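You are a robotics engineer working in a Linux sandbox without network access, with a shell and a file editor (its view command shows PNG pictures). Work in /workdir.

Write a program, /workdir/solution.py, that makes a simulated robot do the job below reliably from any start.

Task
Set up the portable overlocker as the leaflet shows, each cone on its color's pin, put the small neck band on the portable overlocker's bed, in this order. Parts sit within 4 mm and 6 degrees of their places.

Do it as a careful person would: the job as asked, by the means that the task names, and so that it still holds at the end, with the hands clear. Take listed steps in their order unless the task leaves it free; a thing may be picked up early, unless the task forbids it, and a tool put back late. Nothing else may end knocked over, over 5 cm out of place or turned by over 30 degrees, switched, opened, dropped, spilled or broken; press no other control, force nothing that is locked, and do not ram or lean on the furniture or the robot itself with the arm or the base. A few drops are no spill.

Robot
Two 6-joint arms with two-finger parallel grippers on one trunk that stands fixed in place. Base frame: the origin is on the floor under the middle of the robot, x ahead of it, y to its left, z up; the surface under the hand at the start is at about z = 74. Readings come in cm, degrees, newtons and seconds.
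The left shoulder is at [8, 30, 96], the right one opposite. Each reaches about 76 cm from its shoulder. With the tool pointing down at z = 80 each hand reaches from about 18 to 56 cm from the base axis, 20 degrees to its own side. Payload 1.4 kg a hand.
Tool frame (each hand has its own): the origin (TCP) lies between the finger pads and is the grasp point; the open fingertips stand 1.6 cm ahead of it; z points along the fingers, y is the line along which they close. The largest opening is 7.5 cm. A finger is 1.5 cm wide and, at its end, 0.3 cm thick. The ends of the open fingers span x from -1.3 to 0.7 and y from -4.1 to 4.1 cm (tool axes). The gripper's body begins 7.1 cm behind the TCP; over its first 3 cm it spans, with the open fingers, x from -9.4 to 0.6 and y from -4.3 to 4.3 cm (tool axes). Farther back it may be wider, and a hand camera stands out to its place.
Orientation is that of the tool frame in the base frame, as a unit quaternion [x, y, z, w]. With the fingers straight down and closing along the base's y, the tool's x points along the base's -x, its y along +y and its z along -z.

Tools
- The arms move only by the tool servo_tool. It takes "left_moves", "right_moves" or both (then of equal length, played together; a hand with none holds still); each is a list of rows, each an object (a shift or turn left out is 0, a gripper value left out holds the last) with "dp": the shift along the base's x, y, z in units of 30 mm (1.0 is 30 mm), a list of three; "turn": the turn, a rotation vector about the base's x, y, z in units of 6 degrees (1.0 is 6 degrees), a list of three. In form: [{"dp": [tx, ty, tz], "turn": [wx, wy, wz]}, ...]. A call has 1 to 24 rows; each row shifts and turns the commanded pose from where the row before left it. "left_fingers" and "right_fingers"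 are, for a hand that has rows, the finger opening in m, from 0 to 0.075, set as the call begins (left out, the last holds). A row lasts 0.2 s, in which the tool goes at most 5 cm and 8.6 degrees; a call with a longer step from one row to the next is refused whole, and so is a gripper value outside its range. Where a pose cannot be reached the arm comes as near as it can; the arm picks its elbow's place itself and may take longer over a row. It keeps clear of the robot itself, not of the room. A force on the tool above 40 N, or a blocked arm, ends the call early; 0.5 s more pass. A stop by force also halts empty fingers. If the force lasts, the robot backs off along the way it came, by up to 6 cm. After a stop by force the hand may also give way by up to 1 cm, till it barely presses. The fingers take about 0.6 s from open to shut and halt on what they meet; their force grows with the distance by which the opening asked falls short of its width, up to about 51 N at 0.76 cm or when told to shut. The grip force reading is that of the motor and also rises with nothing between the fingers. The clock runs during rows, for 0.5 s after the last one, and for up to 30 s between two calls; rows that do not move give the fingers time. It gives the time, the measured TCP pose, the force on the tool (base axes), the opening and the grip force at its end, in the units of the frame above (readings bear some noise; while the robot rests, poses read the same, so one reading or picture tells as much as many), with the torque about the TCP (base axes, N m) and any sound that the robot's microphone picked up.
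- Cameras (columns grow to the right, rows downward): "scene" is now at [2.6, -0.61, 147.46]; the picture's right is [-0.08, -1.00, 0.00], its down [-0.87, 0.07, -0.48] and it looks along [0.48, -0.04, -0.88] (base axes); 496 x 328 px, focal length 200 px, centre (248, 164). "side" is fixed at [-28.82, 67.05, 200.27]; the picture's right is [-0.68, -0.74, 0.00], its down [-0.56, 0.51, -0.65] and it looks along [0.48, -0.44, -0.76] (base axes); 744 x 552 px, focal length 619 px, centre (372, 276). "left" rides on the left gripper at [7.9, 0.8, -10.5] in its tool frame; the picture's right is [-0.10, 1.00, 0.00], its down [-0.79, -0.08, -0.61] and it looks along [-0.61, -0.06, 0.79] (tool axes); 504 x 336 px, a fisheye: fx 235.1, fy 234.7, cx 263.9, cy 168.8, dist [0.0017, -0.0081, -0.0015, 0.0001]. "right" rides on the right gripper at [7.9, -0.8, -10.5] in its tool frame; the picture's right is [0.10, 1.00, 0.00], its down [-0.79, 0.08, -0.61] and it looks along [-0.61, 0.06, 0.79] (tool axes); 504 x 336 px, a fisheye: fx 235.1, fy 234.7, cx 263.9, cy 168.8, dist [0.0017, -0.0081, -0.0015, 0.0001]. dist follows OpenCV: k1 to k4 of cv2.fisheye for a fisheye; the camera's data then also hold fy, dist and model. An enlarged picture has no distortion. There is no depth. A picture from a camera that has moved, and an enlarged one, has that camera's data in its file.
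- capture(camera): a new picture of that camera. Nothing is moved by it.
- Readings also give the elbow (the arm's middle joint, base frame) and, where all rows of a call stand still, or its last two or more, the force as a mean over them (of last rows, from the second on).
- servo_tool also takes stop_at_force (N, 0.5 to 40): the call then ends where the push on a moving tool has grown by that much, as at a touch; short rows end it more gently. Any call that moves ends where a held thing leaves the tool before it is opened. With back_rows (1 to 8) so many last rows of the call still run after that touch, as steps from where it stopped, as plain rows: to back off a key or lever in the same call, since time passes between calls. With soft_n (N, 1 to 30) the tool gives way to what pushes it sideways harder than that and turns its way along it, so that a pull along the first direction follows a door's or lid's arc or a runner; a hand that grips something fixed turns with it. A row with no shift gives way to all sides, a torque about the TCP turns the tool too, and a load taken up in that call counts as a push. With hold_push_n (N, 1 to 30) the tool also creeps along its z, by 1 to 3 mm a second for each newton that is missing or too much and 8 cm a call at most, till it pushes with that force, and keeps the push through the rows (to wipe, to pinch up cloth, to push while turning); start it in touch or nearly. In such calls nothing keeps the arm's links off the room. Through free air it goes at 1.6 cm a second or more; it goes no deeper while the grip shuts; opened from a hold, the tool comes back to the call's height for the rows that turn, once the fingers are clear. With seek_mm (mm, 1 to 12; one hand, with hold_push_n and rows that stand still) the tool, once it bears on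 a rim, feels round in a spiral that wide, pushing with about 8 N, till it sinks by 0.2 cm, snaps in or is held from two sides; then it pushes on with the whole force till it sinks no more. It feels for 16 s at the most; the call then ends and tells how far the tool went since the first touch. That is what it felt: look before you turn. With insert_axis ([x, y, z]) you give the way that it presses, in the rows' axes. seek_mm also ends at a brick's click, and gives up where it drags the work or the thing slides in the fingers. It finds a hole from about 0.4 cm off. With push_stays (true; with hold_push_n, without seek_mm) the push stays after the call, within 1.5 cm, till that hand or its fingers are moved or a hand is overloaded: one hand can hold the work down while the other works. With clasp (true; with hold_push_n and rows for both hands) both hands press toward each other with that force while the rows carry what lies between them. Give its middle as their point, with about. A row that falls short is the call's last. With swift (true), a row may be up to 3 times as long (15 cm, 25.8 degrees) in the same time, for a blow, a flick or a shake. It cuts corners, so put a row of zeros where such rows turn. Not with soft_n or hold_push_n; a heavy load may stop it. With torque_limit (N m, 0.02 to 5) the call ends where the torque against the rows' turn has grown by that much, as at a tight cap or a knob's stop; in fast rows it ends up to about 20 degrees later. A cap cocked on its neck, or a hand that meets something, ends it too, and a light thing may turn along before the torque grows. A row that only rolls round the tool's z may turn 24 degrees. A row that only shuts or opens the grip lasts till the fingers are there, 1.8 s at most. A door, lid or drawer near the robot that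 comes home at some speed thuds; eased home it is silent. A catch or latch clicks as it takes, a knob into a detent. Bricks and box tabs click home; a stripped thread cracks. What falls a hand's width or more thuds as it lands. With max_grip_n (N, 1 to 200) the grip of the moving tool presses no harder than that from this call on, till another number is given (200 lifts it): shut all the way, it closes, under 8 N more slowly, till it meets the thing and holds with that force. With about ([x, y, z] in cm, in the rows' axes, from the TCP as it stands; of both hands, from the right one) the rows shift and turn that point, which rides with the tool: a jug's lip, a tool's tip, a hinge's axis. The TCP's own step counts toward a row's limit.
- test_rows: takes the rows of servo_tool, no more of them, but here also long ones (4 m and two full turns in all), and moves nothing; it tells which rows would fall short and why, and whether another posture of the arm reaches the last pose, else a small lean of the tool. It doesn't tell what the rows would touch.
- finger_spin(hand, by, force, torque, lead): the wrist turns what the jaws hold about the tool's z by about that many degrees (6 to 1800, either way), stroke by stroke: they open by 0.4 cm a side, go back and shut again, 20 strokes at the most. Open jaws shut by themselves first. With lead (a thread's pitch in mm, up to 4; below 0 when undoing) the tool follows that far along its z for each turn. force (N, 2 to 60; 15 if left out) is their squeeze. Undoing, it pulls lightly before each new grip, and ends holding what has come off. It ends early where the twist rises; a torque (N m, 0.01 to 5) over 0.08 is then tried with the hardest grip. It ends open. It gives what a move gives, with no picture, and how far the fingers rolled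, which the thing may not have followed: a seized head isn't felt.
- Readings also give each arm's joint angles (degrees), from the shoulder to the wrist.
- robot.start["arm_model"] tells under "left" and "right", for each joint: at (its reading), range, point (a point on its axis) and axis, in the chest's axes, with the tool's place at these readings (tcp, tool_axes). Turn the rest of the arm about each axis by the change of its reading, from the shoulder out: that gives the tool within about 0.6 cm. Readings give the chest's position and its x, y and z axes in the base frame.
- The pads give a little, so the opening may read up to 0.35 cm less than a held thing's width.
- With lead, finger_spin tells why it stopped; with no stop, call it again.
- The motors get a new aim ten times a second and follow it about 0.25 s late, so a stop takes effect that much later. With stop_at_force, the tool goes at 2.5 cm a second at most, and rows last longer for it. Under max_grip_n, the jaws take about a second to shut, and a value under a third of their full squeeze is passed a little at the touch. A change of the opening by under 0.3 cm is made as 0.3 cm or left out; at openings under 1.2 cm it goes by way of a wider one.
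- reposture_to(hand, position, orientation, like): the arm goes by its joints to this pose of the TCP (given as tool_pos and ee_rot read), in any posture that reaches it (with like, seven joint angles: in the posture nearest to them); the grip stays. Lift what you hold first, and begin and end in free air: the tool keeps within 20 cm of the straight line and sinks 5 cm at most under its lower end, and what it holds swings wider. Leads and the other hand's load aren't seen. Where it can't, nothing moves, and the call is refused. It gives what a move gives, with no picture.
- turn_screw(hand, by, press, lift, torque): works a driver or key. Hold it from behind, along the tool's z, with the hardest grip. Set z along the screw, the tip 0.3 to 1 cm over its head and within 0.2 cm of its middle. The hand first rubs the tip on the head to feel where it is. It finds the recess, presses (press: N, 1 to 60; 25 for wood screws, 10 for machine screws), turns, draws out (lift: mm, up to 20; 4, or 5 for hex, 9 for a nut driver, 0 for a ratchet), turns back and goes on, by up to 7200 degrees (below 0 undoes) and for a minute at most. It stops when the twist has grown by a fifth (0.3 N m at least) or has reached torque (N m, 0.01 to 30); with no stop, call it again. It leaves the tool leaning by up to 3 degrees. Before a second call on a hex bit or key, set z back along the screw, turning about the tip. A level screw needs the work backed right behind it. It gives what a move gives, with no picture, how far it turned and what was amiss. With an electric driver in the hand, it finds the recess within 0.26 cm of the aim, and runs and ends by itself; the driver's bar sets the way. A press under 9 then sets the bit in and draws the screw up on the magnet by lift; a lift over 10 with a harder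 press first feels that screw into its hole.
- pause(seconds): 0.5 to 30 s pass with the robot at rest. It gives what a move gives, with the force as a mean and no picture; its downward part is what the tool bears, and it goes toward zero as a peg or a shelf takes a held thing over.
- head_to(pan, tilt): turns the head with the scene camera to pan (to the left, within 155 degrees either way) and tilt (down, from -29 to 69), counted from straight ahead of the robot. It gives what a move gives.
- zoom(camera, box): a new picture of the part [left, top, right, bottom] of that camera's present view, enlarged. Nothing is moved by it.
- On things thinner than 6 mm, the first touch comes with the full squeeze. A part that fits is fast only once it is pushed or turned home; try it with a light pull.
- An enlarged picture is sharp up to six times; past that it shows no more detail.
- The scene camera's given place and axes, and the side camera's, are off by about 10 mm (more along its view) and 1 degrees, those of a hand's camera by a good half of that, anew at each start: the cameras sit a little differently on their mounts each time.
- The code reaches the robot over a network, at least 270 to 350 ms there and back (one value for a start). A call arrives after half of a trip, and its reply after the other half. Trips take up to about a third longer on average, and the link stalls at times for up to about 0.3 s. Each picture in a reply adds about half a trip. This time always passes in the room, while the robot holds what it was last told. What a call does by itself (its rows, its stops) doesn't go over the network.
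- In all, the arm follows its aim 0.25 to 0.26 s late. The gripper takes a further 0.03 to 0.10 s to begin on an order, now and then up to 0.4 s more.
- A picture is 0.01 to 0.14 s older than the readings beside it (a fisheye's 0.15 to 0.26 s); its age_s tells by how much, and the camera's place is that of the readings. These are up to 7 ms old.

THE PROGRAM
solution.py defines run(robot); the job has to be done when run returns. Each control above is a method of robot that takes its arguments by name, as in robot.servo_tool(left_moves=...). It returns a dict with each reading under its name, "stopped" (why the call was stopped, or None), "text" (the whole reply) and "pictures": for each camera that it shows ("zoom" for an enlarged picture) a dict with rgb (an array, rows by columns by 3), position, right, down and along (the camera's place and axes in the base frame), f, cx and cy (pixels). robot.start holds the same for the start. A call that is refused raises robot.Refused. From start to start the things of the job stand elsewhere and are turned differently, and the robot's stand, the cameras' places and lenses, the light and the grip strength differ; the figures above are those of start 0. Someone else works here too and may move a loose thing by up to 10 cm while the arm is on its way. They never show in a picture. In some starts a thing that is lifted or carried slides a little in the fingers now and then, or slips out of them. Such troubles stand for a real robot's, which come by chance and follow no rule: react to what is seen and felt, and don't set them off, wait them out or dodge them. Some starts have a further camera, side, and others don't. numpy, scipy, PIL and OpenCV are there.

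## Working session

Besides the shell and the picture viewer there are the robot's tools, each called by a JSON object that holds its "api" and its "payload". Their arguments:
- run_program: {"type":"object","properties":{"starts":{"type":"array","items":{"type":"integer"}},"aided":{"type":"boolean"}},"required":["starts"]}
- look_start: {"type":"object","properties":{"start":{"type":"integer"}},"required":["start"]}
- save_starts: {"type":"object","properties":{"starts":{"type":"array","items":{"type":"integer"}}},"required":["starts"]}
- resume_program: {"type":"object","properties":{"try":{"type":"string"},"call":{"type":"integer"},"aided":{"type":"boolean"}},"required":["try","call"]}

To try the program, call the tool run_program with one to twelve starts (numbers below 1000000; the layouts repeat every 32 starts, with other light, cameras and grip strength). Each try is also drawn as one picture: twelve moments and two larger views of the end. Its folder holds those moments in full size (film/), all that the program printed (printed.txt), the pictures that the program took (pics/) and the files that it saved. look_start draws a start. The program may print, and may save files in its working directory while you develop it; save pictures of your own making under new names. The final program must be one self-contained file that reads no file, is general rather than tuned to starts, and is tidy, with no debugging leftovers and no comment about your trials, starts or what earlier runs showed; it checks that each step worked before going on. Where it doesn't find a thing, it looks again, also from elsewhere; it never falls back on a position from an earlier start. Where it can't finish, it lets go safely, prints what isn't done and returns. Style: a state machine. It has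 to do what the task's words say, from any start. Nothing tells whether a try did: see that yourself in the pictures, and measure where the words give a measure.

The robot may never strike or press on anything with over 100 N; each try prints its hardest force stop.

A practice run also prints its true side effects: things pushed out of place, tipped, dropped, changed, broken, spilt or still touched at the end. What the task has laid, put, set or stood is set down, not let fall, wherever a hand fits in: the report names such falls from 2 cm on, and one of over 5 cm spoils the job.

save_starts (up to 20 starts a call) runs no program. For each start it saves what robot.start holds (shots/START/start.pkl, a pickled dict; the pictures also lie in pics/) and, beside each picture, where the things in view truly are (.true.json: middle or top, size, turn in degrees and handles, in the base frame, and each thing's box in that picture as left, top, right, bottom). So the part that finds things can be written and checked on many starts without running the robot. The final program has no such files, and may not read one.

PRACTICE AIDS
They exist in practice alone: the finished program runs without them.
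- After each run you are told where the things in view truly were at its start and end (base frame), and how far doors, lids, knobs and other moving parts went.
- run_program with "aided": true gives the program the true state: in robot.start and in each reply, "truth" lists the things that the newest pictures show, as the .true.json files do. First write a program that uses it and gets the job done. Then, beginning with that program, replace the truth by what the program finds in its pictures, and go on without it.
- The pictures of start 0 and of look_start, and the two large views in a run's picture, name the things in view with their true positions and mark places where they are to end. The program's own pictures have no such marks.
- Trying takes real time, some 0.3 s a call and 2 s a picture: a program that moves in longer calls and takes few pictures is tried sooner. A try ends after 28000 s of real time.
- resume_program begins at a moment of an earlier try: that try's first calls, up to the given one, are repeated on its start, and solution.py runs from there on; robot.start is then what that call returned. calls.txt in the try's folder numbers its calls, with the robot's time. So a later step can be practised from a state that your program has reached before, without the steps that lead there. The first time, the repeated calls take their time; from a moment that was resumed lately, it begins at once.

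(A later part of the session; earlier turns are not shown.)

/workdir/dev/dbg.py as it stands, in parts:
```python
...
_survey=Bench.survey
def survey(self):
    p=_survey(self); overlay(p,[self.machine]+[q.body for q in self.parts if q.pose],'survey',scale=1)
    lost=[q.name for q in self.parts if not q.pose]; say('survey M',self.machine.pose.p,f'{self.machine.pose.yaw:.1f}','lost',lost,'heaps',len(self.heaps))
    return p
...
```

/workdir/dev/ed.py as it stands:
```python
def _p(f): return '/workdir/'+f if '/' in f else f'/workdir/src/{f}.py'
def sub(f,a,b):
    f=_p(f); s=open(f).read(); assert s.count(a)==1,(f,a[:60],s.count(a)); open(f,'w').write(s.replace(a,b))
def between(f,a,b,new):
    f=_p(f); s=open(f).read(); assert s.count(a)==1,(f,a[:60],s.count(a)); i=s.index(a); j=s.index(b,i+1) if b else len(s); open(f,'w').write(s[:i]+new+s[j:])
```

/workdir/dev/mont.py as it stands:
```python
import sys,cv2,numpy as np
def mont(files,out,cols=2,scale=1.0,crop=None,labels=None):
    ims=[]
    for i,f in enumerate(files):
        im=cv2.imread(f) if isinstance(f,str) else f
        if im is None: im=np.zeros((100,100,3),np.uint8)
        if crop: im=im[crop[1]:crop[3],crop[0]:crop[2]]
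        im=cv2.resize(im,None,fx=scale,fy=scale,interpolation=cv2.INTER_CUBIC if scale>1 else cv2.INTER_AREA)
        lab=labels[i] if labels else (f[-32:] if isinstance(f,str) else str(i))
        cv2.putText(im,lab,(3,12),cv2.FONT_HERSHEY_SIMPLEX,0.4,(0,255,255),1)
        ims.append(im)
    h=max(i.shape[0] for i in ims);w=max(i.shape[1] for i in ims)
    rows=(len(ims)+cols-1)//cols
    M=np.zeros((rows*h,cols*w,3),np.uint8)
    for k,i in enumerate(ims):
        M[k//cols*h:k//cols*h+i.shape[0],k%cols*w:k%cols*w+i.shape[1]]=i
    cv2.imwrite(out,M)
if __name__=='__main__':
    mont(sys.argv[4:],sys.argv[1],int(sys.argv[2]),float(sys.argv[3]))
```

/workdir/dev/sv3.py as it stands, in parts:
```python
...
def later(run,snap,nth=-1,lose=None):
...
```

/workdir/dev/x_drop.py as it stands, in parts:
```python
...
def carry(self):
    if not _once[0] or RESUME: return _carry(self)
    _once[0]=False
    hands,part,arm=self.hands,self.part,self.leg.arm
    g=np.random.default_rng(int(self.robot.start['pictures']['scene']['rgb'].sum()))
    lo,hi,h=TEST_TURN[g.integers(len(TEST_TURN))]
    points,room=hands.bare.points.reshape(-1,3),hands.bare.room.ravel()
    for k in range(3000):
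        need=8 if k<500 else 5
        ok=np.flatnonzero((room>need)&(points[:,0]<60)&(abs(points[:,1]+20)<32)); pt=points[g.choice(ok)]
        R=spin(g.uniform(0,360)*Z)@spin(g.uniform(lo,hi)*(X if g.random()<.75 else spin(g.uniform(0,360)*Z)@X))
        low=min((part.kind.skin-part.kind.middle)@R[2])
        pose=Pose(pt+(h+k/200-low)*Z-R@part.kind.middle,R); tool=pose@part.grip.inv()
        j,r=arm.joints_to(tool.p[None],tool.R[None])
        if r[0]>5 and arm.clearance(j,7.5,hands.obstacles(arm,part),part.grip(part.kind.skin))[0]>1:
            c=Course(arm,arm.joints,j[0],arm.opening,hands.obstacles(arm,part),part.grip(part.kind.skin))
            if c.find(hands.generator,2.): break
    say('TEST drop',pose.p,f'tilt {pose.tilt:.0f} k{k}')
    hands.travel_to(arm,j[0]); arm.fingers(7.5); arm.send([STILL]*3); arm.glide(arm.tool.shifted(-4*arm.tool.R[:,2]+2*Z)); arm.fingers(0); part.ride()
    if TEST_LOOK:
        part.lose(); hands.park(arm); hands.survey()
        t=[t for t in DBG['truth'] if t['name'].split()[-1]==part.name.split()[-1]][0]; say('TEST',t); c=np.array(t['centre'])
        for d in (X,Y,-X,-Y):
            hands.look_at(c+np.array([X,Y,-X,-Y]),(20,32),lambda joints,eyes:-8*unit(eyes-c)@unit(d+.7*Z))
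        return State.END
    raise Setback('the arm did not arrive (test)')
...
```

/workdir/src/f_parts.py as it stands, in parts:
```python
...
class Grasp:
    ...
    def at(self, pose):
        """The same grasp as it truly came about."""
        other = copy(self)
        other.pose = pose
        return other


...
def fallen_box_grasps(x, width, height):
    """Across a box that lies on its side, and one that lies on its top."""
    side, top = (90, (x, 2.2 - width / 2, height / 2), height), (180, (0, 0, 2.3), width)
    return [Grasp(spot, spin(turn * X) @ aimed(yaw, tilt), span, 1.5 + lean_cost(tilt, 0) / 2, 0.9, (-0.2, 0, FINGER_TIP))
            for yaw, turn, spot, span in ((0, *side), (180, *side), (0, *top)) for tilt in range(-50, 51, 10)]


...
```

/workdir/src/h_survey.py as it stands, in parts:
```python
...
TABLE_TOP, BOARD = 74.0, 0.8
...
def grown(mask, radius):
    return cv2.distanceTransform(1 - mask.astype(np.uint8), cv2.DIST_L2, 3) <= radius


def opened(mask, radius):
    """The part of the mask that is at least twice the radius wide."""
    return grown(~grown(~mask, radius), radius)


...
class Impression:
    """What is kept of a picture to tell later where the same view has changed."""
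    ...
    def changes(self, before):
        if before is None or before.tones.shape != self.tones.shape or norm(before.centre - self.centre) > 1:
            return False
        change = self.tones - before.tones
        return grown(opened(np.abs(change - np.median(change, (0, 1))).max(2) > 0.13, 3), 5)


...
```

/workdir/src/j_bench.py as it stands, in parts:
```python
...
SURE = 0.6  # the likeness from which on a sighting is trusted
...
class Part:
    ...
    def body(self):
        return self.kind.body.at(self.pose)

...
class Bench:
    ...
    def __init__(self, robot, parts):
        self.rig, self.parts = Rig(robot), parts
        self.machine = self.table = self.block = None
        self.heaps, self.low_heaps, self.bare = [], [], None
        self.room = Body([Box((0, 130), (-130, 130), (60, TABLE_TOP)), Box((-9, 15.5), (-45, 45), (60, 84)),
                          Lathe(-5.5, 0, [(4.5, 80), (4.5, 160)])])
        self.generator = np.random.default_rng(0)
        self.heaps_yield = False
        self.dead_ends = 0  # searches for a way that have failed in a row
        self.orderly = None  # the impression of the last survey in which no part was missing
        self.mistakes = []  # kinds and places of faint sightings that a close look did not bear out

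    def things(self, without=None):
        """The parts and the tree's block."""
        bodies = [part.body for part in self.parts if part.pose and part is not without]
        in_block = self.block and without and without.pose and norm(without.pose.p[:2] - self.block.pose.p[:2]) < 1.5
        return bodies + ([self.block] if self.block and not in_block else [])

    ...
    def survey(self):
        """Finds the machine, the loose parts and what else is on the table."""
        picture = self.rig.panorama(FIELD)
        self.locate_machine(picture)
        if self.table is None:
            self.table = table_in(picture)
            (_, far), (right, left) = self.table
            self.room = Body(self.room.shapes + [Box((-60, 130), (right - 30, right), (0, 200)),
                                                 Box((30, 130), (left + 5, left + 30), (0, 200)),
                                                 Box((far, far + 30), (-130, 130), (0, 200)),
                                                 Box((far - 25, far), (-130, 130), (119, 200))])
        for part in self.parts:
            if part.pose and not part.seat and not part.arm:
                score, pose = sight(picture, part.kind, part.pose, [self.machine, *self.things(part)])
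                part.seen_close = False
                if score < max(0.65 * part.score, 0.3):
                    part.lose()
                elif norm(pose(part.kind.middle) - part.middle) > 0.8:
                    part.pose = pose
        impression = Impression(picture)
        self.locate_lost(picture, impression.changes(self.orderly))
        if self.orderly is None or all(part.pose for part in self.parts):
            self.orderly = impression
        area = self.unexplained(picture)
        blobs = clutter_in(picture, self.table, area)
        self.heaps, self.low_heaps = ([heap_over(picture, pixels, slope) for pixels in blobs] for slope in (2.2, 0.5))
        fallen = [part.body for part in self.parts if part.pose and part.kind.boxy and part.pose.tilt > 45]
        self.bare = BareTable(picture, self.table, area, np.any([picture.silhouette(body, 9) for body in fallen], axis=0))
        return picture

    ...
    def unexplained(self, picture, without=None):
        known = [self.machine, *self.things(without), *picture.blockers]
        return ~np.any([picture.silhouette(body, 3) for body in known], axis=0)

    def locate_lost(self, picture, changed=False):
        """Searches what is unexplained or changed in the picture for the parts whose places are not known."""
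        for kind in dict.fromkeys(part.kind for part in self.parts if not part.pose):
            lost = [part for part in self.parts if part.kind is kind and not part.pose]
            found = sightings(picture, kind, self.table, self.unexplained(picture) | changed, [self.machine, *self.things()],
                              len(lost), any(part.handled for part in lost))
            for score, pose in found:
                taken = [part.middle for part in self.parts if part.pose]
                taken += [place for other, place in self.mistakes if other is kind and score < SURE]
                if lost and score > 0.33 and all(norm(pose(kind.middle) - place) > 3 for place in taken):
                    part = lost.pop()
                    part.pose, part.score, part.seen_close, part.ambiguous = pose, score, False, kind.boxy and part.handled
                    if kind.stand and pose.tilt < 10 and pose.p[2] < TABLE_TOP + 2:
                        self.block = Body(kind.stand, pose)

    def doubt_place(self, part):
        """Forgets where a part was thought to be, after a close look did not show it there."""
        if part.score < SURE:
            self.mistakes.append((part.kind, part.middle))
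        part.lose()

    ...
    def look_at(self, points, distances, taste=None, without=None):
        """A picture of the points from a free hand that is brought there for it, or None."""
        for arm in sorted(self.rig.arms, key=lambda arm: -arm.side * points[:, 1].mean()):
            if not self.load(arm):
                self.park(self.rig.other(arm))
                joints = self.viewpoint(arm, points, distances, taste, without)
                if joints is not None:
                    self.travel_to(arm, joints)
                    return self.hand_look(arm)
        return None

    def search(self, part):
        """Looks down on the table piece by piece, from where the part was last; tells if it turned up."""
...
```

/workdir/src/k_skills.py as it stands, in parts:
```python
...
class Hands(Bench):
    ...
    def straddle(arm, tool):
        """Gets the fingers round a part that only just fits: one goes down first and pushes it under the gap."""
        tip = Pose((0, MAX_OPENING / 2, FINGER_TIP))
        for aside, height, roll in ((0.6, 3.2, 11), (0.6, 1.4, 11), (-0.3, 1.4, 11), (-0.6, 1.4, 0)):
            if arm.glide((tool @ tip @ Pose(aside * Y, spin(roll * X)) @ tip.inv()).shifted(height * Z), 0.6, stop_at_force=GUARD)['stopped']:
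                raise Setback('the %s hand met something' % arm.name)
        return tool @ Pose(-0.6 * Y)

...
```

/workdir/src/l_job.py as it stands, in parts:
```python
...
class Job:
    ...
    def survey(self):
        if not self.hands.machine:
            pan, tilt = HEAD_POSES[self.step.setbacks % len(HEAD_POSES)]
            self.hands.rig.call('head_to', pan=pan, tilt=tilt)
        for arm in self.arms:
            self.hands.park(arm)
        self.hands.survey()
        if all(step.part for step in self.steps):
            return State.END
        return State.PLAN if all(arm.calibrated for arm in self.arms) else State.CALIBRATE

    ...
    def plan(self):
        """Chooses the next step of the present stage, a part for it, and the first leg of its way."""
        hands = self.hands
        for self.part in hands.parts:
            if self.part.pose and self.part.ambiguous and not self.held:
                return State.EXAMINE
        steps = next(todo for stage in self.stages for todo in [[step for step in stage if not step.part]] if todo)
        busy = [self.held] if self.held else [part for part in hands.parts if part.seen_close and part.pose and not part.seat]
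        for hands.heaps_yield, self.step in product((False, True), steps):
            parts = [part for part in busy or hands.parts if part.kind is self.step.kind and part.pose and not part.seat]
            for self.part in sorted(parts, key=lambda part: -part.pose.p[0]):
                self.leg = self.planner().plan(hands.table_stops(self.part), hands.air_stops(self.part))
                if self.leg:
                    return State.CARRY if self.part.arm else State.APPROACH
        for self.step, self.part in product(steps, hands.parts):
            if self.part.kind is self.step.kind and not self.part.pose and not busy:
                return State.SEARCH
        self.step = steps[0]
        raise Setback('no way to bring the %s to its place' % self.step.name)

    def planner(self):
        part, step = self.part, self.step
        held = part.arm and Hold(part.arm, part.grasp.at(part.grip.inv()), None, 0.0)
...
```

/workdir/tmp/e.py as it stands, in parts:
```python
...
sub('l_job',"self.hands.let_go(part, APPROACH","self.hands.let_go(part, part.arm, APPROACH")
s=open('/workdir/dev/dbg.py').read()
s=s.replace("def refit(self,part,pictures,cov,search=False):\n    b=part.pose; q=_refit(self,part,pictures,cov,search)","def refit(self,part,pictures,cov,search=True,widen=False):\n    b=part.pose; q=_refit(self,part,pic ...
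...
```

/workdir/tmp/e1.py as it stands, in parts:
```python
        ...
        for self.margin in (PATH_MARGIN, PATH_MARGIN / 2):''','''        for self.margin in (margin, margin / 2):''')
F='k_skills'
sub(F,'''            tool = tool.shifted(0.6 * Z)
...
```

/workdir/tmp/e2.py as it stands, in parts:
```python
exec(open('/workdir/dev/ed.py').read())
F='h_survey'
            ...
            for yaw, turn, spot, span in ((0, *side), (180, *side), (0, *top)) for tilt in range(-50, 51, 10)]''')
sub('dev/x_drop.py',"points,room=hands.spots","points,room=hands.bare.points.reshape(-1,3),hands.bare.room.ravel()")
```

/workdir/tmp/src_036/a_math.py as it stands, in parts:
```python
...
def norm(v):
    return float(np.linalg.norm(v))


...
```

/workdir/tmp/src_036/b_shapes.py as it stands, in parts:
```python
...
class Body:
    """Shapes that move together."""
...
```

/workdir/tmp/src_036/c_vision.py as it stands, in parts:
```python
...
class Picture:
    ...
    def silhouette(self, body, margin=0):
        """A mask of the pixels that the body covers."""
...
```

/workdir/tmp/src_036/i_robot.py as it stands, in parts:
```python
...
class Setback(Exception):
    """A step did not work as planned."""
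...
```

View /workdir/tmp/m.png

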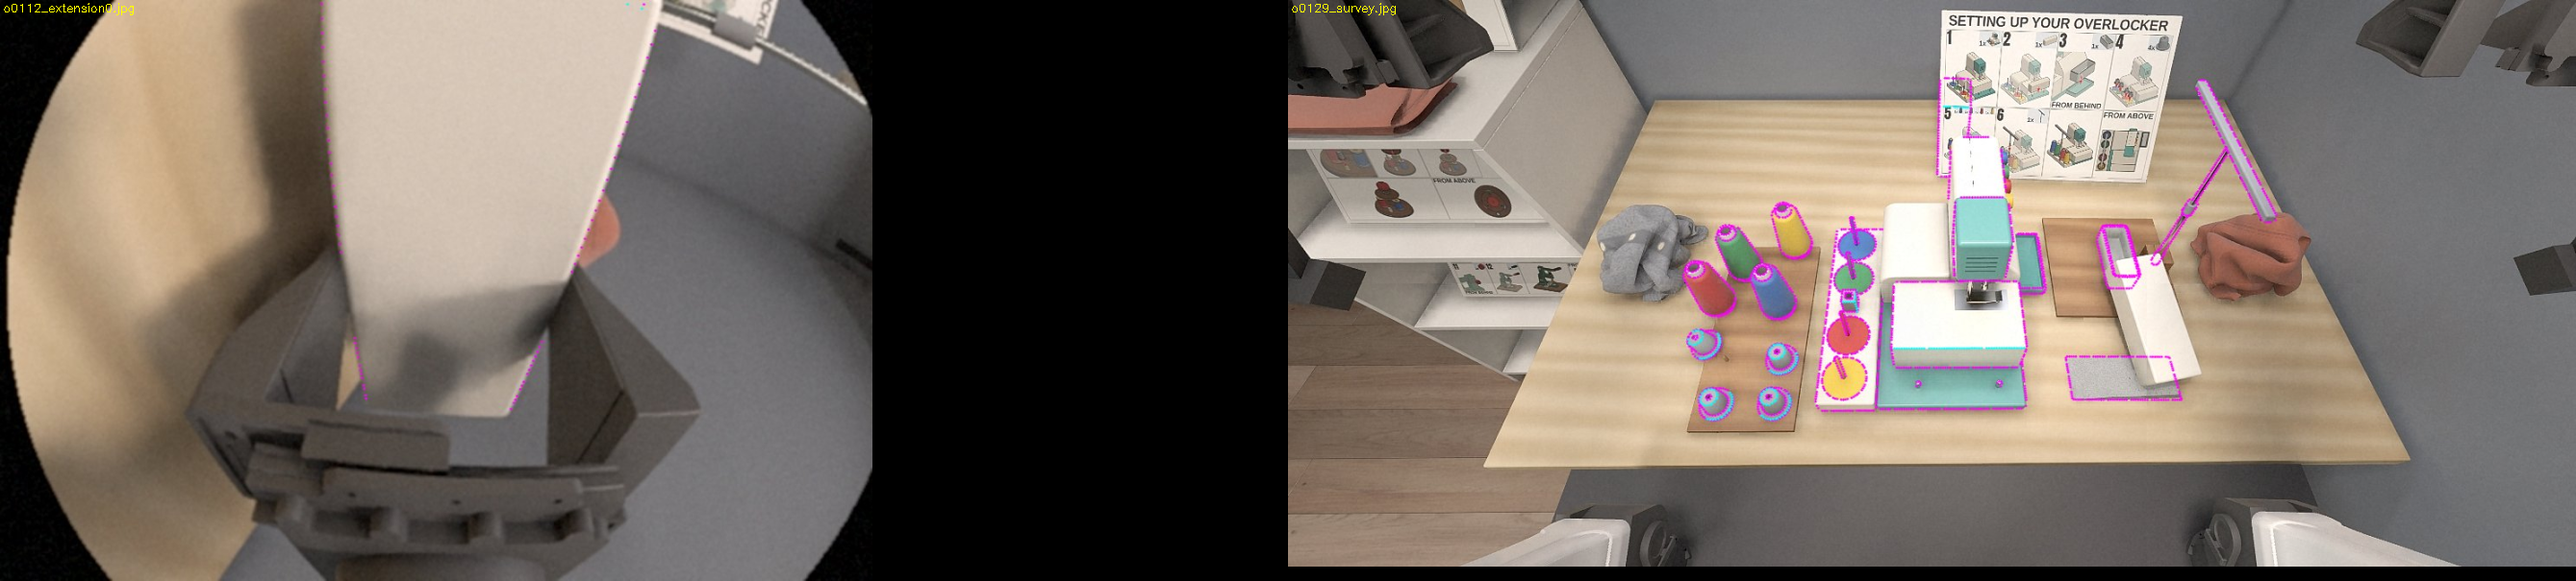

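```bash
cd /workdir; sed -n 125,160p src/h_survey.py; sed -n 78,95p src/h_survey.py; cat dev/sv3.py; ls runs/040_start7/snap*
```

```text
def supports(picture, pixel, height, bodies):
    """The levels of the table and the bodies on which a point at this pixel may stand so high."""
    levels = np.arange(TABLE_TOP + 14, TABLE_TOP + 1.5, -0.2)
    feet, gaps = picture.on_level(pixel, levels[:, None] + height) - height * Z, np.ones(len(levels))
    for body in bodies:
        body.limit(feet, gaps)
    return [TABLE_TOP + BOARD / 2, *levels[1:][np.diff((gaps < 0.1).astype(int)) > 0]]


def sightings(picture, kind, table, open_area, others, count, fallen):
    """Likenesses and poses, the best first, of where parts of this kind may lie; fallen ones also on the others."""
    mark, sizes = kind.mark, np.sort(kind.showy.high - kind.showy.low)
    scale = picture.f[0] / (picture.pose.p[2] - TABLE_TOP - mark[2])
    share = picture.colour(kind.colour)
    share = share * (open_area & ~opened(closed(share * open_area > 0.3, 6), 0.65 * scale * norm(sizes[:2])))
    guesses, table = [], np.minimum(table, [[FARTHEST], [np.inf]])
    for rest in kind.rests if fallen or kind.round else kind.rests[:1]:
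        height = rest(mark)[2]
        for spot in peaks(share * over_table(picture, table, BOARD / 2 + height), int(np.clip(4 * sizes[2], 24, 45)), 20):
            guesses += [Pose(picture.on_level(spot, level + height) - R @ mark, R)
                        for level in supports(picture, spot, height, others if fallen else []) for R in kind.turnings(rest, 15)]
    found = []
    for _, pose in likely_poses(picture, kind.body, guesses, np.clip(0.3 * sizes[2], 1.5, 3.5), 5, others):
        near = [(score, other) for score, other in found if norm(pose(mark) - other(mark)) < 2]
        if not any(score > 0.75 or angle_between(pose.R[:, 2], other.R[:, 2]) < 60 for score, other in near):
            found.append(sight(picture, kind, pose, others))
        if len(found) >= 4 + 5 * count or sum(score > 0.75 for score, _ in found) >= count:
            break
    score, pose = max(found, key=lambda result: result[0], default=(1, None))
    if score < 0.85 and not kind.round:
        found += [sight(picture, kind, pose @ Pose(slide * X), others) for slide in (-4.5, -3, -1.5, 1.5, 3, 4.5)]
    return sorted(found, key=lambda result: -result[0])


        fits.append(fit_pose(machine.at(pose), [picture], spread(1.5, (1.2, 1.2, 3)), pivot=pose(MACHINE_MIDDLE)))
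    return max(fits, key=lambda fit: fit.quality, default=None)


def likeness(picture, kind, fit, others):
    """How well a fitted part agrees with the picture: by its edges, by its colour within, and by how whole it shows."""
    spots = picture.project(fit.pose(kind.skin))
    whole = ((spots > 0) & (spots < picture.free.shape[::-1])).all(1).mean()
    inside = picture.silhouette(Body([Hull(kind.showy.pieces[0])], fit.pose))
    pixels = np.argwhere(inside)[:, ::-1][::7]
    if len(pixels) < 5:
        return 0.0
    points = picture.pose.p + picture.rays(pixels) * norm(fit.pose(kind.mark) - picture.pose.p)
    seen = ~np.any([body.hides(points, picture.pose.p) for body in [*others, *picture.blockers]], axis=0)
    fill = picture.colour(kind.colour)[pixels[seen, 1], pixels[seen, 0]].sum() / (seen.sum() + 0.1 * len(seen))
    return fit.quality * float(ramp(fill, 0.15, 0.6) * ramp(whole, 0, 0.6))


# replays a later survey: RUN@call (the survey that ended at that call), with the snapshot before it
exec(open('/workdir/dev/off.py').read().split("if __name__")[0])
exec(open('/workdir/dev/sv2.py').read().split('exec(open')[1].split('\n',1)[1].split('def bench')[0])
def later(run,snap,nth=-1,lose=None):
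    job=restore(run,snap); b=job.hands
    scenes=sorted(glob.glob(f'/workdir/runs/{run}/pics/*_scene.png')); files=sorted(glob.glob(f'/workdir/runs/{run}/pics/*.png'))
    it=iter(files[files.index(scenes[nth]):])
    b.rig.robot.capture=lambda camera:{'pictures':{'scene':pic(next(it))}}
    b.rig.robot.zoom=lambda camera,box:{'pictures':{'zoom':pic(next(it))}}
    for arm in job.arms: arm.joints=PARKED.copy(); P=Posture(arm.side,PARKED); arm.reading=Pose(P.p[0],P.R[0])
    for p in b.parts:
        if lose in p.name: p.handled=True; p.lose(); part=p
    t=time.time(); picture=b.survey(); t=time.time()-t
    print(run,f'{t:.0f}s',part.pose and (part.middle,f'tilt {part.pose.tilt:.0f} xup {part.pose.R[2,0]:.2f} score {part.score:.2f}'))
    return job,part,picture
runs/040_start7/snap129.pkl
runs/040_start7/snap148.pkl
runs/040_start7/snap155.pkl
runs/040_start7/snap162.pkl
runs/040_start7/snap169.pkl
runs/040_start7/snap176.pkl
runs/040_start7/snap46.pkl
runs/040_start7/snap74.pkl
runs/040_start7/snap94.pkl
```

```bash
cd /workdir; cat > tmp/e3.py <<'E'
exec(open('/workdir/dev/ed.py').read())
F='f_parts'
sub(F,"(x, 2.2 - width / 2, height / 2)","(x, 1.3 - width / 2, height / 2)")
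F='k_skills'
sub(F,"((0.6, 3.2, 11), (0.6, 1.4, 11), (-0.3, 1.4, 11), (-0.6, 1.4, 0))","((0.6, 2.4, 11), (0.6, 0.5, 11), (-0.3, 0.5, 11), (-0.6, 0.5, 0))")
F='j_bench'
sub(F,"# the impression of the last survey in which no part was missing","# the impression of the last survey before the step in hand")
sub(F,'''    def survey(self):
        """Finds the machine, the loose parts and what else is on the table."""''','''    def survey(self, between_steps):
        """Finds the machine, the loose parts and what else is on the table."""''')
sub(F,"if self.orderly is None or all(part.pose for part in self.parts):","if self.orderly is None or between_steps:")
between(F,"    def locate_lost(self","    def doubt_place",'''    def locate_lost(self, picture, changed=None):
        """Searches what is unexplained or changed in the picture for the parts whose places are not known."""
        for kind in dict.fromkeys(part.kind for part in self.parts if not part.pose):
            lost = [part for part in self.parts if part.kind is kind and not part.pose]
            fallen, area = any(part.handled for part in lost), self.unexplained(picture)
            found = sightings(picture, kind, self.table, area if changed is None else area | changed,
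                              [self.machine, *self.things()], len(lost), fallen)
            if fallen and changed is not None:
                found = [(score * (1 if changed[picture.silhouette(kind.body.at(pose))].any() else 0.6), pose) for score, pose in found]
            for score, pose in sorted(found, key=lambda result: -result[0]):
                taken = [part.middle for part in self.parts if part.pose]
                taken += [place for other, place in self.mistakes if other is kind and score < SURE]
                if lost and score > 0.33 and all(norm(pose(kind.middle) - place) > 3 for place in taken):
                    part = lost.pop()
                    part.pose, part.score, part.seen_close, part.ambiguous = pose, score, False, kind.boxy and part.handled
                    if kind.stand and pose.tilt < 10 and pose.p[2] < TABLE_TOP + 2:
                        self.block = Body(kind.stand, pose)

''')
sub('h_survey',"> 1:\n            return False\n","> 1:\n            return None\n")
sub('l_job',"        self.hands.survey()\n","        self.hands.survey(self.step.part is not None)\n")
sub('l_job','''        self.step = steps[0]
        raise Setback('no way''','''        self.step = steps[0]
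        for part in hands.parts:
            if part.kind is self.step.kind and part.pose and not (part.seat or part.arm) and part.score < SURE:
                hands.doubt_place(part)
        raise Setback('no way''')
sub('dev/dbg.py',"def survey(self):\n    p=_survey(self)","def survey(self,*a):\n    p=_survey(self,*a)")
sub('dev/sv3.py',"b.survey()","b.survey(False)")
sub('dev/x_drop.py',"hands.survey()","hands.survey(False)")
E
python tmp/e3.py; sed -i 's/\.survey()/.survey(True)/' dev/sv2.py; cat > tmp/p2.py <<'E'
import sys; sys.argv=sys.argv[:1]
exec(open('/workdir/dev/sv3.py').read())
_s=sightings
def sightings(picture,kind,*a):
    f=_s(picture,kind,*a)
    for s,p in f: print(f'{s:.2f}',p(kind.middle),f'{p.tilt:.0f} {p.R[:,0]}')
    return f
job,part,picture=later('040_start7',46,3,'extension')
E
ls runs/040_start7/pics/*_scene.png; python tmp/p2.py; grep -n "score" src/*.py | cut -c1-150
```

```text
runs/040_start7/pics/000_scene.png
runs/040_start7/pics/013_scene.png
runs/040_start7/pics/088_scene.png
runs/040_start7/pics/111_scene.png
runs/040_start7/pics/151_scene.png
runs/040_start7/pics/172_scene.png
runs/040_start7/pics/179_scene.png
runs/040_start7/pics/186_scene.png
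runs/040_start7/pics/193_scene.png
runs/040_start7/pics/200_scene.png
0.91 [ 38.58 -48.18  76.85] 89 [0.84 0.54 0.06]
040_start7 8s (array([ 38.58, -48.18,  76.85]), 'tilt 89 xup 0.06 score 0.91')
src/c_vision.py:245:        scores = sum(v.contrast(steps @ root.T, np.clip(0.45 * b, 1.5, 7)) for v, b in zip(views, blurs))
src/c_vision.py:246:        scores = scores - 0.004 * sum(v.weights.sum() for v in views) * ((best + steps) ** 2).sum(1)
src/c_vision.py:247:        best = best + steps[np.argsort(-scores)[:4]].mean(0)
src/c_vision.py:260:        scores = sum(v.support(steps @ root.T, width) for v in views) - 0.5 * (steps ** 2).sum(1)
src/c_vision.py:264:            best.append(steps[scores.argmax()])
src/c_vision.py:265:            scores[np.abs(marks - marks[:, scores.argmax(), None]).max(0) < 3 * width + 3] = -np.inf
src/h_survey.py:66:            scores = edges.contrast(twists, width) / (edges.weights[~edges.crease].sum() + 8)
src/h_survey.py:67:            results.append((scores.max(), guess.moved(twists[scores.argmax()], pivot)))
src/h_survey.py:150:        near = [(score, other) for score, other in found if norm(pose(mark) - other(mark)) < 2]
src/h_survey.py:151:        if not any(score > 0.75 or angle_between(pose.R[:, 2], other.R[:, 2]) < 60 for score, other in near):
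src/h_survey.py:153:        if len(found) >= 4 + 5 * count or sum(score > 0.75 for score, _ in found) >= count:
src/h_survey.py:155:    score, pose = max(found, key=lambda result: result[0], default=(1, None))
src/h_survey.py:156:    if score < 0.85 and not kind.round:
src/j_bench.py:26:        self.score, self.seen_close, self.last_pose = 0.0, False, None
src/j_bench.py:137:                score, pose = sight(picture, part.kind, part.pose, [self.machine, *self.things(part)])
src/j_bench.py:139:                if score < max(0.65 * part.score, 0.3):
src/j_bench.py:193:                found = [(score * (1 if changed[picture.silhouette(kind.body.at(pose))].any() else 0.6), pose) for score, pose in f
src/j_bench.py:194:            for score, pose in sorted(found, key=lambda result: -result[0]):
src/j_bench.py:196:                taken += [place for other, place in self.mistakes if other is kind and score < SURE]
src/j_bench.py:197:                if lost and score > 0.33 and all(norm(pose(kind.middle) - place) > 3 for place in taken):
src/j_bench.py:199:                    part.pose, part.score, part.seen_close, part.ambiguous = pose, score, False, kind.boxy and part.handled
src/j_bench.py:205:        if part.score < SURE:
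src/j_bench.py:294:        part.ambiguous, part.score = False, 0.0
src/l_job.py:109:            if part.kind is self.step.kind and part.pose and not (part.seat or part.arm) and part.score < SURE:
src/l_job.py:170:        part.seen_close, part.score = False, 0.0
```

```bash
cd /workdir; sed -i "s/46,3,/46,4,/" tmp/p2.py; python tmp/p2.py
```

```text
0.72 [78.09 -4.93 84.77] 90 [-0.18  0.01 -0.98]
0.69 [79.27 -4.96 82.83] 90 [-0.07  0.01 -1.  ]
0.67 [78.37 -4.92 80.88] 90 [-0.08  0.01 -1.  ]
0.67 [78.76 -4.88 83.84] 89 [-0.13  0.01 -0.99]
0.65 [78.57 -4.13 84.07] 90 [-0.01  0.   -1.  ]
0.61 [79.21 -5.01 86.9 ] 90 [-0.14  0.01 -0.99]
0.61 [83.38 -4.25 84.08] 91 [-0.01  0.01 -1.  ]
0.61 [77.93 -4.87 79.15] 90 [-0.16  0.01 -0.99]
0.60 [76.79 -5.7  83.83] 89 [-0.01  0.01 -1.  ]
0.58 [79.14 -5.01 88.16] 90 [-0.12  0.01 -0.99]
0.58 [ 41.76 -35.19  77.21] 89 [1.   0.05 0.03]
0.54 [ 39.3  -35.3   77.16] 89 [ 1.    0.02 -0.01]
0.49 [ 41.26 -35.04  78.11] 0 [1.   0.03 0.  ]
0.46 [ 46.11 -34.59  77.2 ] 91 [-1.   -0.07 -0.02]
0.42 [ 49.08 -34.45  77.06] 90 [-1.   -0.07 -0.01]
0.58 [ 54.   -32.68  76.37] 0 [ 1. -0.  0.]
0.57 [ 54.4  -32.9   75.89] 1 [ 1.   -0.01 -0.  ]
0.56 [ 53.65 -32.49  76.77] 1 [1. 0. 0.]
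0.48 [ 56.24 -32.87  76.01] 1 [ 1.   -0.01 -0.  ]
0.43 [ 77.77 -21.24  76.27] 0 [ 0.78  0.62 -0.  ]
0.39 [ 51.08 -32.86  76.42] 1 [1.   0.06 0.  ]
0.38 [ 57.96 -32.81  76.14] 1 [ 1.   -0.01  0.  ]
0.38 [ 50.99 -32.83  76.52] 0 [1.   0.07 0.  ]
0.38 [ 76.31 -23.11  76.49] 0 [ 0.03  1.   -0.  ]
0.36 [55.97 45.7  76.33] 0 [-0.93  0.37 -0.  ]
0.31 [ 49.58 -32.94  76.44] 1 [1.   0.07 0.  ]
0.29 [56.03 43.18 76.37] 0 [0.98 0.18 0.  ]
0.27 [59.56 46.46 76.73] 0 [ 0.51  0.86 -0.  ]
0.25 [ 57.09 -35.88  76.56] 0 [ 0.01  1.   -0.01]
0.20 [ 54.8  -34.59  76.44] 0 [0.82 0.57 0.  ]
040_start7 10s (array([78.09, -4.93, 84.77]), 'tilt 90 xup -0.98 score 0.72')
```

```bash
cd /workdir; cat >> tmp/p2.py <<'E'
ch=Impression(picture).changes(job.hands.orderly); print(None if ch is None else ch.mean(), ch[picture.silhouette(part.body)].mean())
im=picture.rgb[...,::-1].copy(); im[ch,2]=255; im[ch,0]//=2; cv2.imwrite('tmp/m.png',im[::1,::1])
E
python tmp/p2.py | tail -1
```

```text
040_start7 9s (array([78.09, -4.93, 84.77]), 'tilt 90 xup -0.98 score 0.72')Traceback (most recent call last):
  File "/workdir/tmp/p2.py", line 9, in <module>
    ch=Impression(picture).changes(job.hands.orderly); print(None if ch is None else ch.mean(), ch[picture.silhouette(part.body)].mean())
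                                                                                                ~~^^^^^^^^^^^^^^^^^^^^^^^^^^^^^^^
TypeError: 'NoneType' object is not subscriptable
```

View /workdir/tmp/m.png

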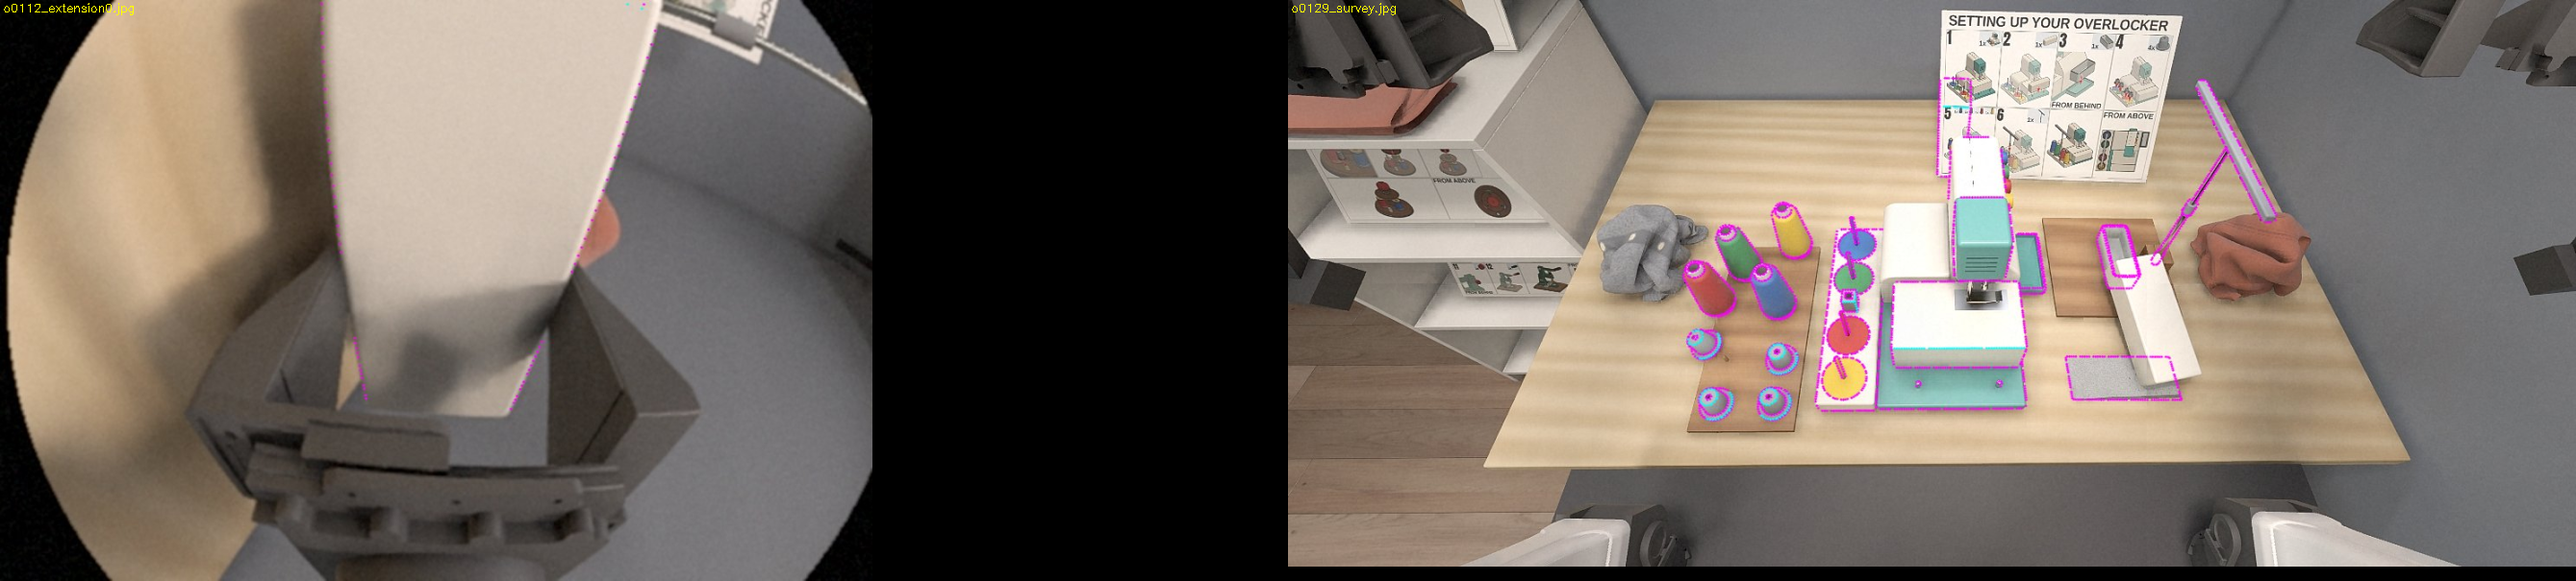

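```bash
cd /workdir; cat > tmp/e4.py <<'E'
exec(open('/workdir/dev/ed.py').read())
between('h_survey',"        if before is None or before.tones.shape","        return grown(opened(np.abs(change",'''        warp = np.c_[np.eye(2), self.centre - before.centre]
        change = self.tones - cv2.warpAffine(before.tones, warp, self.tones.shape[1::-1], borderMode=cv2.BORDER_REPLICATE)
''')
sub('j_bench',"impression.changes(self.orderly))","self.orderly and impression.changes(self.orderly))")
sub('j_bench',"changed[picture.silhouette(kind.body.at(pose))].any()","changed[picture.silhouette(kind.body.at(pose))].sum() > 50")
E
python tmp/e4.py; python tmp/p2.py | tail -2
```

```text
040_start7 10s (array([ 41.78, -35.17,  77.29]), 'tilt 86 xup 0.04 score 0.59')
0.07198236296879097 0.9979230540994956
```

View /workdir/tmp/m.png

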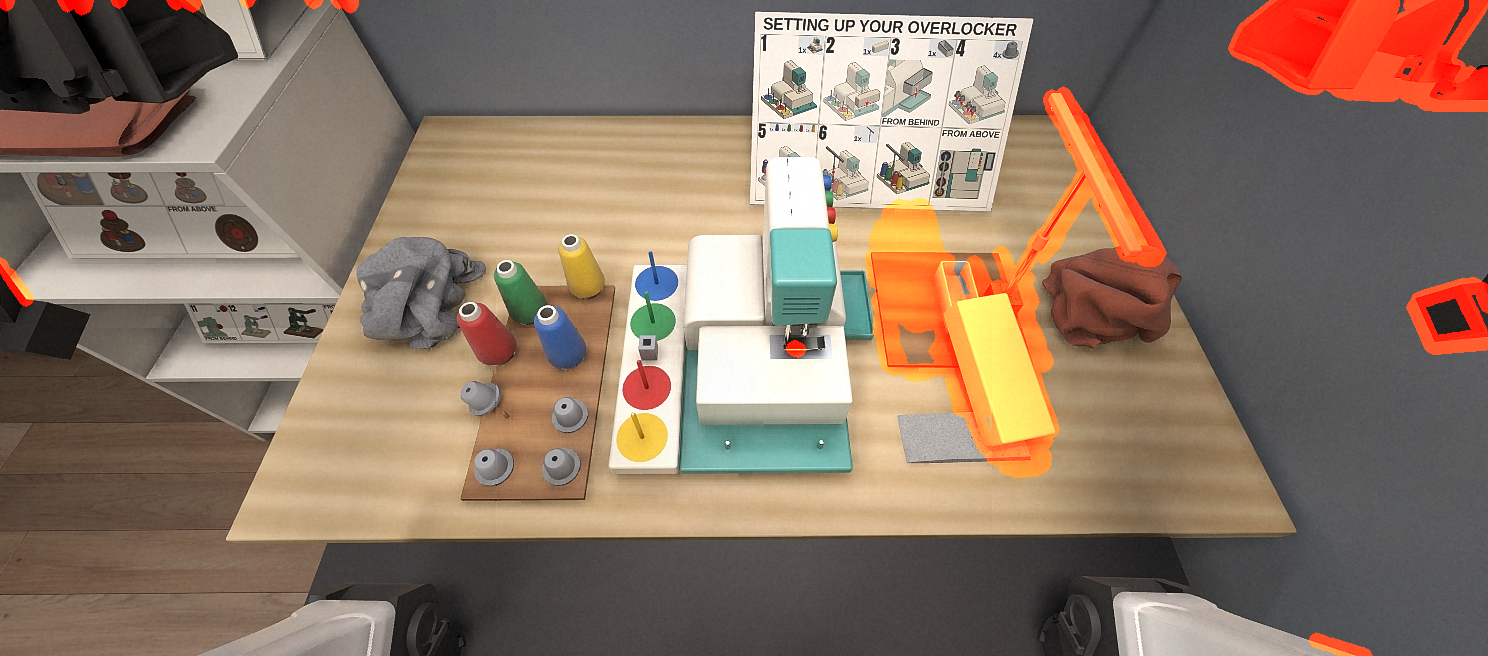

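```bash
cd /workdir; dev/mk extension "[(80,100,1.5)]" False 040_start7@94
```

```text
2820 lines 26400 kB
```

{"api": "resume_program", "payload": {"try": "040_start7", "call": 94, "aided": true}}

```text
start 7: the program ran to its end; ended at 391 s after 90 calls; force stops 0; side effects: none; picture: runs/041_start7/film.png
truly, at the start (base frame, cm): cone holder middle [27.5, 32.8, 76.5], turned 90.0 degrees; thread cone middle [56.1, 24.9, 80.4], turned -135.0 degrees; cone holder middle [27.5, 24.2, 76.5], turned 90.0 degrees; thread cone middle [44.6, 36.2, 80.4], turned -88.0 degrees; cone holder middle [37.0, 36.9, 76.4], turned 164.0 degrees; thread cone middle [51.5, 33.0, 80.4], turned 90.0 degrees; cone holder middle [34.5, 24.2, 76.5], turned 90.0 degrees; thread cone middle [44.0, 26.0, 80.4], turned -17.0 degrees; thread tree middle [52.8, -40.3, 89.0], turned 3.0 degrees; bed extension middle [59.5, -25.9, 78.4], turned 90.0 degrees; trim catcher middle [52.3, -33.5, 76.8], turned 3.0 degrees; small neck band middle [31.5, -29.3, 74.2], its own corners [[28.0, -37.2, 74.1], [34.6, -37.3, 74.1], [34.9, -37.2, 74.2], [28.3, -37.2, 74.3]], 55% lying open; portable overlocker's bed top [31.7, -3.3, 83.5], turned 0.0 degrees; cone board middle [40.0, 28.5, 75.1], turned -90.0 degrees; fittings board middle [52.3, -32.5, 76.0], turned -87.0 degrees; grey cardigan middle [54.5, 50.9, 76.8], its own corners (two of the hem, then the upper outer ends) [[55.3, 58.3, 74.3], [61.5, 43.0, 74.3], [54.4, 45.4, 74.5], [48.8, 51.1, 74.2]], the middle of its top edge [60.3, 53.6, 74.2], 16% lying open
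truly, at the end (base frame, cm): cone holder middle [27.5, 32.8, 76.5], turned 90.0 degrees; thread cone middle [56.1, 24.9, 80.4], turned -135.0 degrees; cone holder middle [27.5, 24.2, 76.5], turned 90.0 degrees; thread cone middle [44.6, 36.2, 80.4], turned -88.0 degrees; cone holder middle [37.0, 36.9, 76.4], turned 164.0 degrees; thread cone middle [51.5, 33.0, 80.4], turned 90.0 degrees; cone holder middle [34.5, 24.2, 76.5], turned 90.0 degrees; thread cone middle [44.0, 26.0, 80.4], turned -17.0 degrees; thread tree middle [54.7, -37.8, 89.0], turned 0.0 degrees; bed extension middle [29.7, -3.3, 79.8], turned -180.0 degrees; trim catcher middle [54.6, -30.6, 76.8], turned -1.0 degrees; small neck band middle [31.5, -29.3, 74.2], its own corners [[28.0, -37.2, 74.1], [34.6, -37.3, 74.1], [34.9, -37.2, 74.2], [28.3, -37.2, 74.3]], 55% lying open; portable overlocker's bed top [31.7, -3.3, 83.5], turned 0.0 degrees; portable overlocker middle [43.5, -0.5, 86.7], turned 0.0 degrees; cone board middle [40.0, 28.5, 75.1], turned -90.0 degrees; fittings board middle [54.6, -29.5, 76.0], turned -92.0 degrees
setback: the right arm did not arrive
setback: the right arm did not arrive
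not done: trim catcher, cone holder, cone holder, cone holder, cone holder, blue cone, green cone, red cone, yellow cone, thread tree, neck band
real 192s, cpu 36s, 184 calls, 377 MB
```

```bash
cd /workdir; grep -v "survey M\|learn\|== [CGAR]" runs/041_start7/log.txt | cut -c1-330 | head -26; ls runs/041_start7/*.jpg | tr '\n' ' ' | sed 's/runs.041_start7.//g'
```

```text
[94|0|78] == PLAN bed extension 8.2 right w7.3 [ 40.54 -51.28  76.7 ] 1.6(t14 h44) 1.7(t65 h-101) via [ 34.7  -46.52  75.03] 0/25  
[100|234|87] refit bed extension q0.97 at [ -3.92 -64.33   3.32] t88.7 y32.3 d0.85/1.9 err [-0.26 -0.14  0.21] true tilt 90 yaw -148.0
[104|239|90] refit bed extension q0.84 at [ -3.95 -64.37   3.37] t88.7 y32.2 d0.07/0.5 err [-0.28 -0.17  0.25] true tilt 90 yaw -148.0
[110|250|93] grip 7.25 of 7.3
[114|254|97] refit bed extension q0.80 at [ -4.37 -63.81   6.12] t88.9 y32.6 d0.05/0.5 err [-0.23 -0.23  0.29] true tilt 90 yaw -137.0
[115|259|101] MISS joints [-11.38   1.51 127.15  43.6   25.89  61.97] path [[-43, 21, 119, 37, -12, 105], [-42, 21, 119, 37, -12, 104], [-20, 0, 129, 41, 9, 86], [-9, 3, 127, 48, 29, 59], [-9, 3, 127, 48, 29, 59], [-5, 29, 113, 54, 52, 28], [-4, 34, 112, 53, 55, 27], [-1, 44, 108, 50, 62, 23], [-1, 44, 108, 50, 62, 23], [0, 45, 
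[115|259|101] !! SETBACK the right arm did not arrive
[116|264|104] MISS joints [  7.18 -21.3   61.27  72.54   9.81   0.48] path [[-11, 2, 127, 44, 26, 62], [-20, -8, 125, 46, 20, 50], [-20, -8, 125, 46, 20, 49], [-27, -29, 97, 59, 2, 9], [-22, -28, 89, 61, 1, 6], [-19, -27, 86, 62, 1, 6], [-16, -26, 83, 63, 1, 5], [-5, -22, 67, 67, 0, 1], [0, -20, 61, 69, 0, 0]] |
[116|264|104] !! SETBACK the right arm did not arrive
[116|264|104] == PUT_AWAY bed extension
[123|285|114] lower F3 from [0.05 0.85 1.78] h 0.40 [ 0.26 -0.58] [0. 2. 5.]
[133|294|128] == EXAMINE bed extension
[140|326|148] holes False facing -0.92
[140|326|148] examined [ 35.71 -41.69  77.98] t1 -> [ 35.67 -41.72  77.95] t3 z [-0.05  0.01  1.  ] err [ 0.04  0.07 -0.15] true tilt 2 yaw 90.0
[148|331|156] == PLAN bed extension 2.4 right w5.5 [ 35.84 -41.77  74.3 ] 0.2(t23 h-1) 2.2(t20 h90) final  
[151|344|160] refit bed extension q0.97 at [ -7.78 -54.98   0.33] t2.2 y0.4 d0.30/0.6 err [ 0.29 -0.15 -0.12] true tilt 2 yaw 90.0
[156|350|163] refit bed extension q0.99 at [ -7.68 -54.96   0.36] t1.6 y0.6 d0.10/0.6 err [ 0.42 -0.12 -0.1 ] true tilt 2 yaw 90.0
[158|355|165] grip 5.46 of 5.5
[160|357|167] refit bed extension q0.89 at [ -7.8  -55.02   3.49] t2.7 y0.1 d0.20/1.5 err [ 0.43 -0.2   0.14] true tilt 2 yaw 90.0
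[165|367|175] refit bed extension q0.95 at [-13.21 -17.35   5.15] t1.1 y90.5 d0.22/0.8 err [-0.11  0.43 -0.1 ] true tilt 1 yaw -180.0
[165|367|175] == SEAT bed extension
[169|370|179] refit bed extension q0.81 at [-13.11 -17.66   5.22] t1.1 y90.5 d0.35/0.8 err [-0.06  0.09 -0.03] true tilt 1 yaw -180.0
[172|373|181] refit bed extension q0.87 at [-13.02 -17.17   4.81] t0.6 y90.5 d0.05/0.3 err [-0.05  0.05 -0.04] true tilt 1 yaw -180.0
[176|382|185] lower F3 from [0.03 0.06 1.6 ] h 1.52 [0.05 0.1 ] [-2. -2.  4.]
[179|385|188] refit bed extension q0.91 at [-12.96 -16.99   2.14] t1.1 y90.3 d0.84/1.3 err [-0.03  0.01 -0.01] true tilt 0 yaw -180.0
[184|390|192] refit bed extension q0.93 at [-12.9 -16.9   2. ] t1.7 y90.2 d0.17/0.9 err [ 0.    0.04 -0.15] true tilt 0 yaw -180.0
o0100_extension0.jpg o0104_extension0.jpg o0114_extension0.jpg o0133_survey.jpg o0140_under.jpg o0148_survey.jpg o0151_extension0.jpg o0156_extension0.jpg o0160_extension0.jpg o0165_extension0.jpg o0169_extension0.jpg o0169_extension1.jpg o0172_extension0.jpg o0172_extension1.jpg o0179_extension0.jpg o0179_extension1.jpg o0184_extension0.jpg o0184_extension1.jpg 
```

```bash
cd /workdir; ls runs/041_start7/film; grep MISS runs/041_start7/log.txt | head -1 | cut -c300-900; cd runs/041_start7; python ../../dev/mont.py /workdir/tmp/m.png 3 0.85 film/0[0-5]*.png; cat calls.txt | sed -n 108,118p
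```

```text
00_0s.png
01_18s.png
02_49s.png
03_70s.png
04_93s.png
05_117s.png
06_150s.png
07_198s.png
08_250s.png
09_294s.png
10_350s.png
11_391s.png
 44, 108, 50, 62, 23], [0, 45, 107, 49, 64, 20]] |
108 247.2 s servo_tool
109 248.4 s servo_tool
110 250.1 s servo_tool
111 251.8 s servo_tool
112 252.2 s capture
113 253.8 s pause
114 254.2 s capture
115 259.3 s servo_tool
116 263.9 s servo_tool
117 269.5 s servo_tool
118 270.7 s servo_tool
```

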